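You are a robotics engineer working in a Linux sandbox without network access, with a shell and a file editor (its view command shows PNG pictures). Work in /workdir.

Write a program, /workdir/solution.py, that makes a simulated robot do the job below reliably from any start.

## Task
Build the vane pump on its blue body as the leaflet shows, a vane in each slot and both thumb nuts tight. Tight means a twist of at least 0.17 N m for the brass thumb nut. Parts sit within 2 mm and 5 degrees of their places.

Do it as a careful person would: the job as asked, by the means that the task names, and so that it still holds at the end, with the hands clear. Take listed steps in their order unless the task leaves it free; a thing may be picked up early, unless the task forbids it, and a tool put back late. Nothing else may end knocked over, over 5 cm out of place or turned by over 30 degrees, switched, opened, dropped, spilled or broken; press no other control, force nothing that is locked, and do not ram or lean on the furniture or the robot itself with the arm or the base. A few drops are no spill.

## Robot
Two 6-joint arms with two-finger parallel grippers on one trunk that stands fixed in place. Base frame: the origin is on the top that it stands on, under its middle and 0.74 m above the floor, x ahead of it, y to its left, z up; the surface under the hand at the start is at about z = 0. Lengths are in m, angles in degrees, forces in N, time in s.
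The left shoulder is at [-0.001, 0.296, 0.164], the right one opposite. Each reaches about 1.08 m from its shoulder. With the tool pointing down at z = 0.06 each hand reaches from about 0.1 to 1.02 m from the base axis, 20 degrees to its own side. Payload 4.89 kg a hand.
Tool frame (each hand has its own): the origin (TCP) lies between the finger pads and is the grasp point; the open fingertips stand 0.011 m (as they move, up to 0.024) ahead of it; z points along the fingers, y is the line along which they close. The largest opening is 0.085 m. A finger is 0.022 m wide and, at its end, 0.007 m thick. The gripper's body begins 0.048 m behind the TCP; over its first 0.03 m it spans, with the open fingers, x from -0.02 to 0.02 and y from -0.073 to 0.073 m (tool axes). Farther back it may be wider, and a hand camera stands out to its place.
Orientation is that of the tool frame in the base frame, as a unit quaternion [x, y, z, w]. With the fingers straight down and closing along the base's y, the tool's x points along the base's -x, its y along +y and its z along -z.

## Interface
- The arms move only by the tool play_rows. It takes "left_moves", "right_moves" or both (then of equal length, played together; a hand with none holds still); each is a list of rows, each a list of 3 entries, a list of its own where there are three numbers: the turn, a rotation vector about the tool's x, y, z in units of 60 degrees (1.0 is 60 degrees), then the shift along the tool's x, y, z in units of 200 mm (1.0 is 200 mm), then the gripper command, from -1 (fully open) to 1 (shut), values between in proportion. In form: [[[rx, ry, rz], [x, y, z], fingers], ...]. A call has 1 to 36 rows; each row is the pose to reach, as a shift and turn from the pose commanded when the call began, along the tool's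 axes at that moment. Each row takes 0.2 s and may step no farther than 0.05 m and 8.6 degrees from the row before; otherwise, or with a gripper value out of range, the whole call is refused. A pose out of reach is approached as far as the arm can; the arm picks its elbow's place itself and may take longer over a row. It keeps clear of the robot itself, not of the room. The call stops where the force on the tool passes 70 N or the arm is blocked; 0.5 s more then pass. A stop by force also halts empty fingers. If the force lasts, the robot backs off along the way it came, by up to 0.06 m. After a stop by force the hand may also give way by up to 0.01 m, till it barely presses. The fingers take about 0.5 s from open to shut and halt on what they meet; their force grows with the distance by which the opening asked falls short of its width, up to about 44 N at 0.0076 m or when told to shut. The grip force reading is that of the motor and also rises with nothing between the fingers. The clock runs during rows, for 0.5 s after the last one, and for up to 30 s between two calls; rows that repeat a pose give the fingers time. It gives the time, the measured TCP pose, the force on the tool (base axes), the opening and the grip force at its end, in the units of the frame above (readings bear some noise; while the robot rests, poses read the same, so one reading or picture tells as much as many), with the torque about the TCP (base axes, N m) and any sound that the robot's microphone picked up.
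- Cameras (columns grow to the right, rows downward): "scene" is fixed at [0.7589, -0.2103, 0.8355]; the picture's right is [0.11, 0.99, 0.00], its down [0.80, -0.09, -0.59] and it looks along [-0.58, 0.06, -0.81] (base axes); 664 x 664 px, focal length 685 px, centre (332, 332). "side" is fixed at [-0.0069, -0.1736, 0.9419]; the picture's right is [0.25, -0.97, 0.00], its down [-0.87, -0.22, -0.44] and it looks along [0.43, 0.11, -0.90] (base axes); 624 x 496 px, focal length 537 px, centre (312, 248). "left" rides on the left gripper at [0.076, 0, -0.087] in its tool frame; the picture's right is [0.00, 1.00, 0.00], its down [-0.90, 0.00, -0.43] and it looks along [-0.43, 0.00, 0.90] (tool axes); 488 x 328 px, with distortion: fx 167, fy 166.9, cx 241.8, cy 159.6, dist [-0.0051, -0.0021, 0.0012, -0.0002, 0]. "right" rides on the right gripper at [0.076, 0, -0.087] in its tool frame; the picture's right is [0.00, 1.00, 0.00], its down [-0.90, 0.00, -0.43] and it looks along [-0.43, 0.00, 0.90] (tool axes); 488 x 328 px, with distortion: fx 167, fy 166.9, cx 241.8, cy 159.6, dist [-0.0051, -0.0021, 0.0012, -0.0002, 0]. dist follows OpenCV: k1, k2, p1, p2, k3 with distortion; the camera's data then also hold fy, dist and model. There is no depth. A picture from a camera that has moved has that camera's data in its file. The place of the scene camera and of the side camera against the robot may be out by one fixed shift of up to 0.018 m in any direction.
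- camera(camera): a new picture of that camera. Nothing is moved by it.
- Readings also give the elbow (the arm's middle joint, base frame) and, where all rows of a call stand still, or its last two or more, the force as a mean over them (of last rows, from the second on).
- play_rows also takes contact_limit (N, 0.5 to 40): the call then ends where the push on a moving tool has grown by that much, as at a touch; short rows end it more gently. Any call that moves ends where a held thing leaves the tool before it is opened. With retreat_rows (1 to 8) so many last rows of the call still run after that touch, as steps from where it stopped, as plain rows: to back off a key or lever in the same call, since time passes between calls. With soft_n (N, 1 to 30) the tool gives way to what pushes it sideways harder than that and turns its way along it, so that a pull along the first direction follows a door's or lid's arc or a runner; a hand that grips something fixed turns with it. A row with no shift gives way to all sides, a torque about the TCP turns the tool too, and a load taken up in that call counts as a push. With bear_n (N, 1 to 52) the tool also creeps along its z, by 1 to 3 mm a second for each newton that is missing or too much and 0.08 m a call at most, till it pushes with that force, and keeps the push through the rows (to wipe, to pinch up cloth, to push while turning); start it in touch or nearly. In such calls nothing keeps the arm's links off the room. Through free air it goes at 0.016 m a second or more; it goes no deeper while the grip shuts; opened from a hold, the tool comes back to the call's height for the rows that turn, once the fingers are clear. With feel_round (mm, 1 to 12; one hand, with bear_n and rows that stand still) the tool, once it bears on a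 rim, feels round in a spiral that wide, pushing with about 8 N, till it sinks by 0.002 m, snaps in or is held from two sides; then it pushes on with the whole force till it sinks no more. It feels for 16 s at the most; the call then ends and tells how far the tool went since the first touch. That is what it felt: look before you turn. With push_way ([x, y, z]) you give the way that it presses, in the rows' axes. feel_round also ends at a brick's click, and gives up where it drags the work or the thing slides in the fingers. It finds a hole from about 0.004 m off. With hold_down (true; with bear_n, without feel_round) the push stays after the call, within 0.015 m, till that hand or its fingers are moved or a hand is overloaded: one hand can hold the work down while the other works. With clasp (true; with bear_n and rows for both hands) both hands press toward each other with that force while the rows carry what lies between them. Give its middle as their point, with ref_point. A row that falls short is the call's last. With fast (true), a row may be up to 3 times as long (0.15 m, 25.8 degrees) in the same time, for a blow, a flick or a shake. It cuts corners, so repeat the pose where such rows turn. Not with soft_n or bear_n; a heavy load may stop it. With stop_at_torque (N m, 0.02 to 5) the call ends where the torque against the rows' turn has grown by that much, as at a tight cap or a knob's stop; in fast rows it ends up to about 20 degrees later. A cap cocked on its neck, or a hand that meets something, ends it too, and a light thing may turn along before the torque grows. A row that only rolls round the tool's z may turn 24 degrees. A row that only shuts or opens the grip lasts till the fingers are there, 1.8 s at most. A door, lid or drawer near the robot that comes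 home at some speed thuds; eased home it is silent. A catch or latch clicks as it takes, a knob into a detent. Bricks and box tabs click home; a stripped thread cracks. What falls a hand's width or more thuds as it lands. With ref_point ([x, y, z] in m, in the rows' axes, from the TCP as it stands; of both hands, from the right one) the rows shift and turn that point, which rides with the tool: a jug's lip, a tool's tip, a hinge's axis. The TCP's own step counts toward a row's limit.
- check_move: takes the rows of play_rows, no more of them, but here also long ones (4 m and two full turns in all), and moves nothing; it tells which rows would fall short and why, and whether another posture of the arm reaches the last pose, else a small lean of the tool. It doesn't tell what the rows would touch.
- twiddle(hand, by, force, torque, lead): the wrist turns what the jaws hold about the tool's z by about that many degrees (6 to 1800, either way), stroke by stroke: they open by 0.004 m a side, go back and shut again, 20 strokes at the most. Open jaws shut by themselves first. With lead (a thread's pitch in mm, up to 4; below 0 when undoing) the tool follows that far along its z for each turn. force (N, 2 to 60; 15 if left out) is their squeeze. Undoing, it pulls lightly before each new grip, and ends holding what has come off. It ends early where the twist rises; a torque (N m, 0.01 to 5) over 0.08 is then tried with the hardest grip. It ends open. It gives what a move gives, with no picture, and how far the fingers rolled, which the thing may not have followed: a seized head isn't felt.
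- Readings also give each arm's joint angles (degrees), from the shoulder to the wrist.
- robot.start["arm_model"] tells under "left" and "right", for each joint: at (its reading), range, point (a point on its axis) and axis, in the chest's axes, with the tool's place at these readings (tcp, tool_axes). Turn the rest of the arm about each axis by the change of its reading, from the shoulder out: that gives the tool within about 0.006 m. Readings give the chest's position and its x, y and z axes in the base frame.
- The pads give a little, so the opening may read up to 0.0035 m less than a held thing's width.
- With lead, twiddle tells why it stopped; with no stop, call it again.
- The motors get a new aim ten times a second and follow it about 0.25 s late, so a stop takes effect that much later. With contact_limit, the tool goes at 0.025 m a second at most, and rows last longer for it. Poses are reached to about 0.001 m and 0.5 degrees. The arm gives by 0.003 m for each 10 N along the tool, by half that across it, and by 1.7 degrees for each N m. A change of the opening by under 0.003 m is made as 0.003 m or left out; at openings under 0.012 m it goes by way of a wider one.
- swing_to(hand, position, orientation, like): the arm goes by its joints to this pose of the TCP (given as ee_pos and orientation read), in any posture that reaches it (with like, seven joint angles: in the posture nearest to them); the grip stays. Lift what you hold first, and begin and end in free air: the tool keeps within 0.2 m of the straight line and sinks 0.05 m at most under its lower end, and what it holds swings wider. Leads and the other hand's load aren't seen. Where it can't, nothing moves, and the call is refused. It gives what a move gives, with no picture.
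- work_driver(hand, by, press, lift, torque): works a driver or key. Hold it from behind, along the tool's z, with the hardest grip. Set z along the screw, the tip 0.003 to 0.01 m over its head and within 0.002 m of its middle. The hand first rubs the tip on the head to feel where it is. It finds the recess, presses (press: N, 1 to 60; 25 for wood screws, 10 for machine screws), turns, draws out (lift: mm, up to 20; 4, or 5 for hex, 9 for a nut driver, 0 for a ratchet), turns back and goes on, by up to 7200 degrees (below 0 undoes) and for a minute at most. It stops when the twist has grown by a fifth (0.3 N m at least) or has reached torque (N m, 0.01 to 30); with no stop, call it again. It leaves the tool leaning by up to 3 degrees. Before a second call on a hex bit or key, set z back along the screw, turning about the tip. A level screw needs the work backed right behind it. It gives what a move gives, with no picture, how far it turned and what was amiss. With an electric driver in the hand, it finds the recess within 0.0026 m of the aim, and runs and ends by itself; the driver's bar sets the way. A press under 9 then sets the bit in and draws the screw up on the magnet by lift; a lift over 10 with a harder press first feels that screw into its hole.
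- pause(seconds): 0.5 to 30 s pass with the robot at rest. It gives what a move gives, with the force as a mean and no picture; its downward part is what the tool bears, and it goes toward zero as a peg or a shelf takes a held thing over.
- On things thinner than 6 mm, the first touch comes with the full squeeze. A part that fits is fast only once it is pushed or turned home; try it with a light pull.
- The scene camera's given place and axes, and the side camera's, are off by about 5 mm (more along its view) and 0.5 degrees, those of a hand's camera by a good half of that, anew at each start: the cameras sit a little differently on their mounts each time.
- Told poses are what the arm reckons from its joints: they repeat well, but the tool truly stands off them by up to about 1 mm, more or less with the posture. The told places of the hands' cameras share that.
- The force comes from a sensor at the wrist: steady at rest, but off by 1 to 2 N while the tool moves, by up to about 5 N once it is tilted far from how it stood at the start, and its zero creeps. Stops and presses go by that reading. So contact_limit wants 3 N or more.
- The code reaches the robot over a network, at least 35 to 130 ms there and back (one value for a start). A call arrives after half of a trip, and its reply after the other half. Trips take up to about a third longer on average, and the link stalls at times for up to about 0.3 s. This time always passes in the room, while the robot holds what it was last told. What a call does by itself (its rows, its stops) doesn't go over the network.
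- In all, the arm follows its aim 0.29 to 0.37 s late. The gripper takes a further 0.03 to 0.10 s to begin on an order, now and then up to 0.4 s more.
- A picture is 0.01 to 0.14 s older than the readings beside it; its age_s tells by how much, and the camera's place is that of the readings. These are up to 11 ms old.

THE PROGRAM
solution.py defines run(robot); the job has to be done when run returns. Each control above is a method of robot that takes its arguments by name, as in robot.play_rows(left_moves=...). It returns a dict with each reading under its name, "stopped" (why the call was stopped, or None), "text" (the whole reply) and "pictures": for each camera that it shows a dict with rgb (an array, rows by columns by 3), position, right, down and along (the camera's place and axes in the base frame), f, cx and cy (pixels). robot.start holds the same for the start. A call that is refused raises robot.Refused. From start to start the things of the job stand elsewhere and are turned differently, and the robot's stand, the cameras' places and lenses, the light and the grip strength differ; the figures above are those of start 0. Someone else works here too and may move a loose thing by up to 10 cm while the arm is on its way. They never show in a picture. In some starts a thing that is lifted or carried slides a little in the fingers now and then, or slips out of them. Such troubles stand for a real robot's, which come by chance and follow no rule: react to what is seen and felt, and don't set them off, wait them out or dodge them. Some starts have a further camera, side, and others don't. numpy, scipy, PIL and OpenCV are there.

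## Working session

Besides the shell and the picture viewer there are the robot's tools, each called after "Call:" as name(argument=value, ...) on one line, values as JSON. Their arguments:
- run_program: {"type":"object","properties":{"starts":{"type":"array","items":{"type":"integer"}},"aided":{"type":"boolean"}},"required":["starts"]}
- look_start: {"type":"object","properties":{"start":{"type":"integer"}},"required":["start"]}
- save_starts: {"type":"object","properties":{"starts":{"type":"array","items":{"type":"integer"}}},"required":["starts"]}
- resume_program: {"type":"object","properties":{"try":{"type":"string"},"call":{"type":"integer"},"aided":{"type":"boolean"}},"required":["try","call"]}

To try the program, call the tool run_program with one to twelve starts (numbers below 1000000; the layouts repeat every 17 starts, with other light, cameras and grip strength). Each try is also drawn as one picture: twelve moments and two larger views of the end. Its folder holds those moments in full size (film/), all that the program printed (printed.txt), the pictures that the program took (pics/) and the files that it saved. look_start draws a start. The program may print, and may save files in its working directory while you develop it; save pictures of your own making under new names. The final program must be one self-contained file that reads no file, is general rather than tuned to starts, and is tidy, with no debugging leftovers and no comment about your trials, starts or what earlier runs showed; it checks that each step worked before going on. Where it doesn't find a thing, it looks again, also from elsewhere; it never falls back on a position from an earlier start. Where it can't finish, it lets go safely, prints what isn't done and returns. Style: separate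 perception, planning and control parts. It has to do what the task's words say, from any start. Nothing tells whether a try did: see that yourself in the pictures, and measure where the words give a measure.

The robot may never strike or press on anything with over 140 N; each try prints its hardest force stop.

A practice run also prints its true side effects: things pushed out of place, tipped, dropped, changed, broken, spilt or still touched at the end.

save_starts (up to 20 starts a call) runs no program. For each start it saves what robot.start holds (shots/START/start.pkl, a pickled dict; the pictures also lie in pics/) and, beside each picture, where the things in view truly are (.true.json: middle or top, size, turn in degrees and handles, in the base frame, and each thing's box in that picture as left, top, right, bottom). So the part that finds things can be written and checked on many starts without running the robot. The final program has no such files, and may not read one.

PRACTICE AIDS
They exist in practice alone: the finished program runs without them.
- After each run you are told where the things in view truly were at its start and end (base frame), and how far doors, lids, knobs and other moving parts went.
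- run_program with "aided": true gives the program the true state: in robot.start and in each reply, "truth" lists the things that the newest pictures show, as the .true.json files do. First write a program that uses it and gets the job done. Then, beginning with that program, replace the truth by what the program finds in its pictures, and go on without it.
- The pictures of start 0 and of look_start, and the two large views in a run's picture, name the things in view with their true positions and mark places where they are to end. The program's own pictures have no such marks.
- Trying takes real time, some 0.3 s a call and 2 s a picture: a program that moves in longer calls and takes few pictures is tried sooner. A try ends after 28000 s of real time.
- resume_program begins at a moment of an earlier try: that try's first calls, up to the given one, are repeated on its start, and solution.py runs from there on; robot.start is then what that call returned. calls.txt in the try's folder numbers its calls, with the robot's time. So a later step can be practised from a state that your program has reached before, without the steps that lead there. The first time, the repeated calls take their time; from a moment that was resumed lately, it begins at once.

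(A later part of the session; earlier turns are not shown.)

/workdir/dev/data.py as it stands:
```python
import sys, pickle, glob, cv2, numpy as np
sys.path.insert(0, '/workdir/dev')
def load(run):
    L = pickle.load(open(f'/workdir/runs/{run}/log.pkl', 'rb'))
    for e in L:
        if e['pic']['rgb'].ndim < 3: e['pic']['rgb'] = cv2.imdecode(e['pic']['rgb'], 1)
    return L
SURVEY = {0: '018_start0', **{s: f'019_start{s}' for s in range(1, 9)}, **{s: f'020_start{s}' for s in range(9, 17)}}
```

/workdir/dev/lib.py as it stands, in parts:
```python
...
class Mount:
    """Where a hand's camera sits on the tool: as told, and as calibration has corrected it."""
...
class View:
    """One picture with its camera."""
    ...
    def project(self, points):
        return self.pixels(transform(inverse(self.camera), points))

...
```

Call:
run_program(starts=[1,2,5,9,12,14,15], aided=true)

```text
start 1: the program ran to its end; ended at 506 s after 315 calls; force stops 0; side effects: none; picture: runs/029_start1/film.png
truly, at the start (base frame, m): pump dowel middle [0.357, -0.162, 0.029], turned 174.0 degrees; pump dowel middle [0.348, -0.257, 0.029], turned 174.0 degrees; hex drive shaft middle [0.353, -0.209, 0.053], turned -96.0 degrees; slotted rotor middle [0.181, 0.24, 0.013], turned 112.0 degrees; carbon vane middle [0.272, -0.153, 0.018], turned -96.0 degrees; carbon vane middle [0.267, -0.2, 0.018], turned -96.0 degrees; carbon vane middle [0.262, -0.248, 0.018], turned -96.0 degrees; carbon vane middle [0.31, -0.157, 0.018], turned -96.0 degrees; carbon vane middle [0.305, -0.204, 0.018], turned -96.0 degrees; carbon vane middle [0.3, -0.252, 0.018], turned -96.0 degrees; black cam ring middle [0.28, 0.082, 0.013], turned -87.0 degrees; pump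 cover middle [0.413, 0.153, 0.013], turned -105.0 degrees; brass thumb nut middle [0.243, -0.322, 0.011], turned -144.0 degrees; brass thumb nut middle [0.464, -0.133, 0.011], turned 158.0 degrees; vane pump leaflet middle [0.607, -0.061, 0.133], turned -88.0 degrees; bright steel gear middle [0.35, -0.44, 0.006], turned -91.0 degrees
truly, at the end (base frame, m):

start 2: the program ran to its end; ended at 492 s after 307 calls; force stops 0; side effects: none; picture: runs/029_start2/film.png
truly, at the start (base frame, m): pump dowel middle [0.259, 0.056, 0.029], turned 176.0 degrees; pump dowel middle [0.253, -0.039, 0.029], turned 176.0 degrees; hex drive shaft middle [0.256, 0.008, 0.053], turned -94.0 degrees; slotted rotor middle [0.243, 0.382, 0.013], turned -116.0 degrees; carbon vane middle [0.173, 0.062, 0.018], turned -94.0 degrees; carbon vane middle [0.17, 0.014, 0.018], turned -94.0 degrees; carbon vane middle [0.167, -0.034, 0.018], turned -94.0 degrees; carbon vane middle [0.211, 0.06, 0.018], turned -94.0 degrees; carbon vane middle [0.208, 0.012, 0.018], turned -94.0 degrees; carbon vane middle [0.205, -0.036, 0.018], turned -94.0 degrees; black cam ring middle [0.057, 0.161, 0.013], turned 45.0 degrees; pump cover middle [0.395, 0.309, 0.013], turned -149.0 degrees; brass thumb nut middle [0.383, 0.195, 0.011], turned -46.0 degrees; brass thumb nut middle [0.434, -0.053, 0.011], turned -8.0 degrees; vane holder middle [0.216, 0.011, 0.007], turned -94.0 degrees; vane pump leaflet middle [0.61, 0.197, 0.133], turned -84.0 degrees
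truly, at the end (base frame, m): pump dowel middle [0.26, 0.057, 0.029], turned 168.0 degrees; pump dowel middle [0.247, -0.022, 0.018], turned -167.0 degrees; hex drive shaft middle [0.257, 0.009, 0.053], turned -96.0 degrees; slotted rotor middle [0.243, 0.382, 0.013], turned -116.0 degrees; carbon vane middle [0.173, 0.062, 0.018], turned -94.0 degrees; carbon vane middle [0.17, 0.015, 0.018], turned -94.0 degrees; carbon vane middle [0.168, -0.034, 0.018], turned -93.0 degrees; carbon vane middle [0.211, 0.059, 0.018], turned -93.0 degrees; carbon vane middle [0.208, 0.012, 0.018], turned -94.0 degrees; carbon vane middle [0.206, -0.036, 0.018], turned -94.0 degrees; black cam ring middle [0.086, 0.168, 0.013], turned 32.0 degrees; pump cover middle [0.395, 0.309, 0.013], turned -149.0 degrees; brass thumb nut middle [0.504, 0.11, 0.011], turned 177.0 degrees; brass thumb nut middle [0.412, -0.019, 0.011], turned 3.0 degrees; vane holder middle [0.217, 0.012, 0.007], turned -94.0 degrees; yellow brass gear middle [0.255, -0.24, 0.006], turned -93.0 degrees

start 5: the program ran to its end; ended at 495 s after 308 calls; force stops 0; side effects: none; picture: runs/029_start5/film.png
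truly, at the start (base frame, m): pump dowel middle [0.287, -0.086, 0.029], turned -172.0 degrees; pump dowel middle [0.3, -0.181, 0.029], turned -172.0 degrees; hex drive shaft middle [0.294, -0.134, 0.053], turned -82.0 degrees; slotted rotor middle [0.182, 0.287, 0.013], turned -169.0 degrees; carbon vane middle [0.202, -0.098, 0.018], turned -82.0 degrees; carbon vane middle [0.209, -0.146, 0.018], turned -82.0 degrees; carbon vane middle [0.215, -0.193, 0.018], turned -82.0 degrees; carbon vane middle [0.239, -0.093, 0.018], turned -82.0 degrees; carbon vane middle [0.246, -0.14, 0.018], turned -82.0 degrees; carbon vane middle [0.253, -0.188, 0.018], turned -82.0 degrees; black cam ring middle [0.153, 0.033, 0.013], turned -119.0 degrees; pump cover middle [0.34, 0.249, 0.013], turned 109.0 degrees; brass thumb nut middle [0.384, 0.019, 0.011], turned -103.0 degrees; brass thumb nut middle [0.311, -0.268, 0.011], turned -124.0 degrees; vane pump leaflet middle [0.596, 0.079, 0.133], turned -92.0 degrees; bright steel gear middle [0.35, -0.34, 0.006], turned -91.0 degrees
truly, at the end (base frame, m): pump dowel middle [0.286, -0.086, 0.029], turned -172.0 degrees; pump dowel middle [0.248, 0.015, 0.012], turned 93.0 degrees; hex drive shaft middle [0.294, -0.134, 0.053], turned -82.0 degrees; slotted rotor middle [0.182, 0.287, 0.013], turned -168.0 degrees; carbon vane middle [0.2, -0.001, 0.007], turned 68.0 degrees; carbon vane middle [0.208, -0.145, 0.018], turned -82.0 degrees; carbon vane middle [0.215, -0.193, 0.018], turned -82.0 degrees; carbon vane middle [0.239, -0.093, 0.018], turned -82.0 degrees; carbon vane middle [0.246, -0.14, 0.018], turned -82.0 degrees; carbon vane middle [0.253, -0.188, 0.018], turned -82.0 degrees; black cam ring middle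 [0.153, 0.033, 0.013], turned -119.0 degrees; pump cover middle [0.34, 0.249, 0.013], turned 109.0 degrees; brass thumb nut middle [0.384, 0.018, 0.011], turned -115.0 degrees; brass thumb nut middle [0.279, 0.028, 0.051], turned -121.0 degrees; vane holder middle [0.254, -0.139, 0.007], turned -82.0 degrees; yellow brass gear middle [0.255, -0.34, 0.006], turned -93.0 degrees

start 9: the program ran to its end; ended at 456 s after 286 calls; force stops 0; side effects: none; picture: runs/029_start9/film.png
truly, at the start (base frame, m): pump dowel middle [0.266, -0.173, 0.029], turned 179.0 degrees; pump dowel middle [0.265, -0.269, 0.029], turned 179.0 degrees; hex drive shaft middle [0.266, -0.221, 0.053], turned -91.0 degrees; slotted rotor middle [0.226, 0.138, 0.013], turned -118.0 degrees; carbon vane middle [0.18, -0.172, 0.018], turned -91.0 degrees; carbon vane middle [0.18, -0.22, 0.018], turned -91.0 degrees; carbon vane middle [0.179, -0.268, 0.018], turned -91.0 degrees; carbon vane middle [0.218, -0.173, 0.018], turned -91.0 degrees; carbon vane middle [0.218, -0.221, 0.018], turned -91.0 degrees; carbon vane middle [0.217, -0.269, 0.018], turned -91.0 degrees; black cam ring middle [0.1, 0.117, 0.013], turned -12.0 degrees; pump cover middle [0.111, 0.285, 0.013], turned -63.0 degrees; brass thumb nut middle [0.346, -0.047, 0.011], turned 158.0 degrees; brass thumb nut middle [0.16, -0.008, 0.011], turned -107.0 degrees; vane pump leaflet middle [0.551, -0.046, 0.133], turned -98.0 degrees; change gear leaflet middle [0.539, -0.635, 0.133], turned -90.0 degrees
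truly, at the end (base frame, m): pump dowel middle [0.266, -0.174, 0.029], turned 179.0 degrees; pump dowel middle [0.213, -0.066, 0.01], turned -159.0 degrees; hex drive shaft middle [0.284, -0.08, 0.007], turned 89.0 degrees; slotted rotor middle [0.226, 0.138, 0.013], turned -118.0 degrees; carbon vane middle [0.19, -0.075, 0.003], turned 148.0 degrees; carbon vane middle [0.179, -0.22, 0.018], turned -91.0 degrees; carbon vane middle [0.186, -0.227, 0.027], turned -90.0 degrees; carbon vane middle [0.218, -0.173, 0.018], turned -91.0 degrees; carbon vane middle [0.217, -0.221, 0.018], turned -91.0 degrees; carbon vane middle [0.217, -0.269, 0.018], turned -91.0 degrees; black cam ring middle [0.135, 0.123, 0.013], turned -17.0 degrees; pump cover middle [0.111, 0.285, 0.013], turned -63.0 degrees; brass thumb nut middle [0.338, -0.027, 0.011], turned -147.0 degrees; brass thumb nut middle [0.159, -0.008, 0.011], turned -108.0 degrees; vane holder middle [0.225, -0.221, 0.007], turned -91.0 degrees; vane pump leaflet middle [0.551, -0.046, 0.133], turned -98.0 degrees

start 12: the program ran to its end; ended at 435 s after 286 calls; force stops 0; side effects: none; picture: runs/029_start12/film.png
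truly, at the start (base frame, m): pump dowel middle [0.214, -0.06, 0.029], turned -178.0 degrees; hex drive shaft middle [0.216, -0.108, 0.053], turned -88.0 degrees; slotted rotor middle [0.375, 0.147, 0.013], turned -158.0 degrees; carbon vane middle [0.128, -0.063, 0.018], turned -88.0 degrees; carbon vane middle [0.13, -0.111, 0.018], turned -88.0 degrees; carbon vane middle [0.132, -0.159, 0.018], turned -88.0 degrees; carbon vane middle [0.166, -0.062, 0.018], turned -88.0 degrees; carbon vane middle [0.168, -0.11, 0.018], turned -88.0 degrees; carbon vane middle [0.17, -0.158, 0.018], turned -88.0 degrees; black cam ring middle [0.3, 0.321, 0.013], turned 160.0 degrees; pump cover middle [0.126, 0.11, 0.013], turned -177.0 degrees; brass thumb nut middle [0.338, -0.141, 0.011], turned 41.0 degrees; brass thumb nut middle [0.401, -0.222, 0.011], turned -46.0 degrees; vane pump leaflet middle [0.591, -0.065, 0.133], turned -98.0 degrees; bright steel gear middle [0.35, -0.34, 0.006], turned -91.0 degrees; brown fiber gear middle [0.35, -0.43, 0.006], turned -88.0 degrees
truly, at the end (base frame, m): pump dowel middle [0.197, -0.078, 0.018], turned 141.0 degrees; pump dowel middle [0.218, -0.155, 0.029], turned -178.0 degrees; hex drive shaft middle [0.223, -0.09, 0.062], turned -86.0 degrees; slotted rotor middle [0.375, 0.147, 0.013], turned -158.0 degrees; carbon vane middle [0.128, -0.064, 0.018], turned -87.0 degrees; carbon vane middle [0.13, -0.111, 0.018], turned -88.0 degrees; carbon vane middle [0.132, -0.159, 0.018], turned -88.0 degrees; carbon vane middle [0.179, -0.029, 0.003], turned -88.0 degrees; carbon vane middle [0.168, -0.11, 0.018], turned -88.0 degrees; carbon vane middle [0.17, -0.158, 0.018], turned -88.0 degrees; black cam ring middle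 [0.3, 0.321, 0.013], turned 160.0 degrees; pump cover middle [0.139, 0.104, 0.013], turned -178.0 degrees; brass thumb nut middle [0.338, -0.141, 0.011], turned 26.0 degrees; brass thumb nut middle [0.297, 0.04, 0.051], turned -32.0 degrees; vane holder middle [0.176, -0.109, 0.007], turned -88.0 degrees; yellow brass gear middle [0.255, -0.34, 0.006], turned -93.0 degrees

start 14: the program ran to its end; ended at 496 s after 299 calls; force stops 0; side effects: none; picture: runs/029_start14/film.png
truly, at the start (base frame, m): pump dowel middle [0.251, -0.205, 0.029], turned -160.0 degrees; pump dowel middle [0.285, -0.295, 0.029], turned -160.0 degrees; hex drive shaft middle [0.268, -0.25, 0.053], turned -70.0 degrees; slotted rotor middle [0.085, 0.27, 0.013], turned -143.0 degrees; carbon vane middle [0.17, -0.235, 0.018], turned -70.0 degrees; carbon vane middle [0.187, -0.28, 0.018], turned -70.0 degrees; carbon vane middle [0.204, -0.325, 0.018], turned -70.0 degrees; carbon vane middle [0.206, -0.222, 0.018], turned -70.0 degrees; carbon vane middle [0.223, -0.267, 0.018], turned -70.0 degrees; carbon vane middle [0.24, -0.312, 0.018], turned -70.0 degrees; black cam ring middle [0.367, 0.307, 0.013], turned -48.0 degrees; pump cover middle [0.2, 0.105, 0.013], turned 103.0 degrees; brass thumb nut middle [0.174, -0.104, 0.011], turned 20.0 degrees; brass thumb nut middle [0.384, -0.302, 0.011], turned -62.0 degrees; vane pump leaflet middle [0.564, -0.012, 0.133], turned -75.0 degrees; change gear leaflet middle [0.589, -0.685, 0.133], turned -90.0 degrees
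truly, at the end (base frame, m): pump dowel middle [0.251, -0.205, 0.029], turned -159.0 degrees; pump dowel middle [0.284, -0.295, 0.029], turned -159.0 degrees; hex drive shaft middle [0.35, -0.198, 0.007], turned 41.0 degrees; slotted rotor middle [0.086, 0.274, 0.013], turned -144.0 degrees; carbon vane middle [0.17, -0.235, 0.018], turned -69.0 degrees; carbon vane middle [0.187, -0.28, 0.018], turned -69.0 degrees; carbon vane middle [0.204, -0.325, 0.018], turned -69.0 degrees; carbon vane middle [0.189, -0.195, 0.003], turned -61.0 degrees; carbon vane middle [0.223, -0.267, 0.018], turned -69.0 degrees; carbon vane middle [0.239, -0.312, 0.018], turned -69.0 degrees; black cam ring middle [0.367, 0.307, 0.013], turned -48.0 degrees; pump cover middle [0.2, 0.105, 0.013], turned 103.0 degrees; brass thumb nut middle [0.173, -0.105, 0.011], turned 24.0 degrees; brass thumb nut middle [0.385, -0.302, 0.011], turned -71.0 degrees; vane holder middle [0.23, -0.264, 0.007], turned -69.0 degrees; yellow brass gear middle [0.255, -0.44, 0.006], turned -93.0 degrees

start 15: the program ran to its end; ended at 487 s after 314 calls; force stops 0; side effects: none; picture: runs/029_start15/film.png
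truly, at the start (base frame, m): pump dowel middle [0.258, -0.112, 0.029], turned 168.0 degrees; pump dowel middle [0.237, -0.205, 0.029], turned 168.0 degrees; hex drive shaft middle [0.248, -0.159, 0.053], turned -102.0 degrees; slotted rotor middle [0.105, 0.121, 0.013], turned 10.0 degrees; carbon vane middle [0.174, -0.093, 0.018], turned -102.0 degrees; carbon vane middle [0.164, -0.14, 0.018], turned -102.0 degrees; carbon vane middle [0.153, -0.187, 0.018], turned -102.0 degrees; carbon vane middle [0.211, -0.101, 0.018], turned -102.0 degrees; carbon vane middle [0.201, -0.148, 0.018], turned -102.0 degrees; carbon vane middle [0.19, -0.195, 0.018], turned -102.0 degrees; black cam ring middle [0.146, 0.273, 0.013], turned 56.0 degrees; pump cover middle [0.365, 0.167, 0.013], turned -131.0 degrees; brass thumb nut middle [0.45, -0.063, 0.011], turned -67.0 degrees; brass thumb nut middle [0.377, 0.057, 0.011], turned -78.0 degrees; vane pump leaflet middle [0.61, 0.088, 0.133], turned -94.0 degrees; change gear leaflet middle [0.589, -0.585, 0.133], turned -90.0 degrees
truly, at the end (base frame, m): pump dowel middle [0.258, -0.112, 0.029], turned 169.0 degrees; pump dowel middle [0.238, -0.194, 0.038], turned 167.0 degrees; hex drive shaft middle [0.247, -0.159, 0.053], turned -102.0 degrees; slotted rotor middle [0.105, 0.121, 0.013], turned 10.0 degrees; carbon vane middle [0.268, -0.024, 0.003], turned -93.0 degrees; carbon vane middle [0.164, -0.14, 0.018], turned -102.0 degrees; carbon vane middle [0.232, -0.046, 0.003], turned 5.0 degrees; carbon vane middle [0.211, -0.101, 0.018], turned -104.0 degrees; carbon vane middle [0.201, -0.148, 0.018], turned -102.0 degrees; carbon vane middle [0.19, -0.195, 0.018], turned -102.0 degrees; black cam ring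 middle [0.161, 0.248, 0.013], turned 51.0 degrees; pump cover middle [0.365, 0.167, 0.013], turned -131.0 degrees; brass thumb nut middle [0.396, -0.013, 0.011], turned -91.0 degrees; brass thumb nut middle [0.377, 0.057, 0.011], turned -61.0 degrees; vane holder middle [0.209, -0.15, 0.007], turned -102.0 degrees; yellow brass gear middle [0.255, -0.34, 0.006], turned -93.0 degrees
```

```bash
cd /workdir/runs; for d in 029*; do echo $d; grep -E "DROP|TROUBLE" $d/dev.txt | cut -c1-200; done
```

```text
029_start1
DROP thumb nut 0.0 38 [ 464. -134.] pics 28 31 [([243, -322, 11], 0), ([465, -133, 11], 0)]
DROP thumb nut 0.5 116 [ 259. -162.] pics 34 37 []
DROP cam ring 0.0 116 [277.  82.] pics 40 43 []
DROP vane 0.95 116 [273. -63.] pics 46 49 []
DROP vane 0.95 116 [275. -59.] pics 52 55 []
DROP dowel 0.0 116 [ 357. -161.] pics 58 61 []
DROP vane 0.95 116 [273. -65.] pics 64 67 []
DROP shaft 0.5 116 [ 321. -127.] pics 69 72 []
DROP dowel 0.0 116 [ 347. -256.] pics 75 78 []
029_start12
DROP thumb nut 0.95 116 [280.  83.] pics 28 31 [([338, -141, 11], 0), ([297, 40, 51], 0)]
DROP thumb nut 0.0 116 [ 337. -140.] pics 34 37 [([338, -141, 11], 0), ([297, 40, 51], 0)]
DROP cover 0.3 38 [174.  97.] pics 40 43 [([139, 104, 13], 0)]
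TROUBLE the right arm was stopped in row 4 (right hand): the held thing left the tool; the commanded pose is now the measured one
DROP vane 0.5 116 [219.  -7.] pics 49 52 [([179, -29, 3], 90)]
DROP dowel 0.5 116 [233. -15.] pics 55 58 [([197, -78, 18], 90)]
DROP vane 0.0 38 [127. -62.] pics 61 64 [([179, -29, 3], 90)]
DROP shaft 0.3 116 [238. -58.] pics 66 69 []
TROUBLE the right arm was stopped in row 5 (right hand): the held thing left the tool; the commanded pose is now the measured one
029_start14
TROUBLE the right arm was stopped in row 3 (right hand): the held thing left the tool; the commanded pose is now the measured one
DROP thumb nut 0.0 38 [ 386. -302.] pics 31 34 [([173, -105, 11], 0), ([385, -302, 11], 0)]
DROP rotor 0.0 116 [ 86. 271.] pics 37 40 [([86, 274, 13], 0)]
DROP vane 0.0 38 [ 204. -326.] pics 43 46 []
DROP vane 0.5 116 [ 240. -139.] pics 49 52 [([189, -195, 3], 90)]
DROP dowel 0.0 116 [ 285. -295.] pics 55 58 []
DROP vane 0.0 116 [ 240. -313.] pics 61 64 [([189, -195, 3], 90)]
DROP shaft 0.5 116 [ 279. -148.] pics 66 69 [([350, -198, 7], 90)]
DROP dowel 0.0 38 [ 251. -206.] pics 72 75 []
029_start15
DROP thumb nut 0.3 116 [348.  69.] pics 28 31 [([450, -63, 11], 0), ([377, 57, 11], 0)]
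DROP thumb nut 0.5 116 [364.  18.] pics 34 37 [([396, -13, 11], 0), ([377, 57, 11], 0)]
DROP cam ring 0.3 38 [192. 208.] pics 40 43 [([161, 248, 13], 0)]
DROP vane 0.3 116 [231. -56.] pics 46 49 []
DROP vane 0.95 116 [269.  38.] pics 52 55 [([268, -24, 3], 90)]
DROP dowel 0.0 38 [ 259. -111.] pics 58 61 []
DROP vane 0.95 116 [268.  33.] pics 64 67 [([268, -24, 3], 90), ([232, -46, 3], 90)]
DROP shaft 0.0 38 [ 249. -158.] pics 69 72 []
DROP dowel 0.3 116 [ 243. -134.] pics 75 78 []
029_start2
DROP thumb nut 0.3 38 [385.  23.] pics 28 31 [([383, 195, 11], 0), ([412, -19, 11], 0)]
DROP thumb nut 0.95 116 [278. 198.] pics 34 37 [([504, 110, 11], 180), ([412, -19, 11], 0)]
DROP cam ring 0.3 116 [127. 158.] pics 40 43 [([86, 168, 13], 0)]
DROP vane 0.3 116 [199.  54.] pics 46 49 []
DROP vane 0.0 116 [211.  60.] pics 52 55 []
DROP dowel 0.5 116 [252.  45.] pics 58 61 [([248, -22, 18], 90)]
DROP vane 0.0 38 [204. -37.] pics 64 67 []
DROP shaft 0.0 116 [255.   8.] pics 69 72 []
DROP dowel 0.0 116 [258.  57.] pics 75 78 [([247, -22, 18], 90)]
029_start5
DROP thumb nut 0.95 116 [274.  76.] pics 28 31 [([384, 19, 11], 0), ([279, 28, 51], 0)]
DROP thumb nut 0.3 38 [350.  40.] pics 34 37 [([384, 18, 11], 0), ([279, 28, 51], 0)]
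DROP rotor 0.0 116 [182. 286.] pics 40 43 [([182, 287, 13], 0)]
DROP vane 0.5 116 [236. -29.] pics 46 49 [([200, -1, 7], 90)]
DROP vane 0.0 38 [ 208. -146.] pics 52 55 [([200, -1, 7], 90)]
DROP dowel 0.95 116 [255.  17.] pics 58 61 [([248, 15, 12], 90)]
DROP vane 0.0 38 [ 214. -194.] pics 64 67 [([200, -1, 7], 90)]
DROP shaft 0.0 38 [ 293. -135.] pics 69 72 []
DROP dowel 0.0 38 [286. -87.] pics 75 78 [([248, 15, 12], 90)]
029_start9
DROP thumb nut 0.0 38 [161.  -9.] pics 28 31 [([346, -47, 11], 0), ([159, -8, 11], 0)]
DROP thumb nut 0.0 38 [347. -47.] pics 34 37 [([337, -28, 11], 90), ([159, -8, 11], 0)]
DROP cam ring 0.3 116 [142.  81.] pics 40 43 [([135, 123, 13], 0)]
DROP vane 0.3 116 [ 191. -189.] pics 46 49 []
DROP vane 0.95 116 [221. -13.] pics 52 55 [([190, -75, 3], 90)]
DROP dowel 0.95 116 [205. -34.] pics 58 61 [([213, -66, 10], 75)]
DROP shaft 0.5 116 [ 253. -108.] pics 63 66 [([284, -80, 7], 90)]
DROP dowel 0.0 38 [ 265. -174.] pics 69 72 [([213, -66, 10], 75)]
```

```bash
cd /workdir/dev; cat > dz.py <<'E'
from data import *
import lib
from lib import *
def mk(e):
    m=Mount(); m.error=e['mount'].copy(); m.calibrated=True
    return View(e['pic'],m,e['opening'])
def crop(e,xyz,half=30,z=3):
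    v=mk(e); u=v.project(np.array([xyz],float))[0]
    im=cv2.copyMakeBorder(e['pic']['rgb'],200,200,200,200,0)
    x,y=np.clip(np.round(u),-100,550).astype(int)+200
    c=im[y-half:y+half,x-half:x+half]
    if c.shape[:2]!=(2*half,2*half): c=np.zeros((2*half,2*half,3),np.uint8)
    return cv2.resize(c,None,fx=z,fy=z,interpolation=cv2.INTER_CUBIC)
if __name__=='__main__':
    cases=[('029_start12',55,(197,-78,18)),('029_start12',49,(179,-29,3)),('029_start14',66,(350,-198,7)),('029_start2',58,(248,-22,18)),('029_start5',46,(200,-1,7)),('029_start5',58,(248,15,12)),('029_start9',34,(337,-28,11)),('029_start9',58,(213,-66,10)),('029_start9',46,(186,-227,27)),('029_start2',34,(504,110,11)),('029_start15',75,(238,-194,38)),('029_start5',28,(279,28,51))]
    Ls={}
    rows=[]
    for r,i,p in cases:
        L=Ls.setdefault(r,load(r))
        rows.append(np.hstack([crop(L[i+k],p,33,3) for k in range(3)]))
    cv2.imwrite('/tmp/a.png',np.vstack([np.hstack(rows[i:i+2]) for i in range(0,12,2)])[...,::-1])
E
python dz.py
```

```text
(no output)
```

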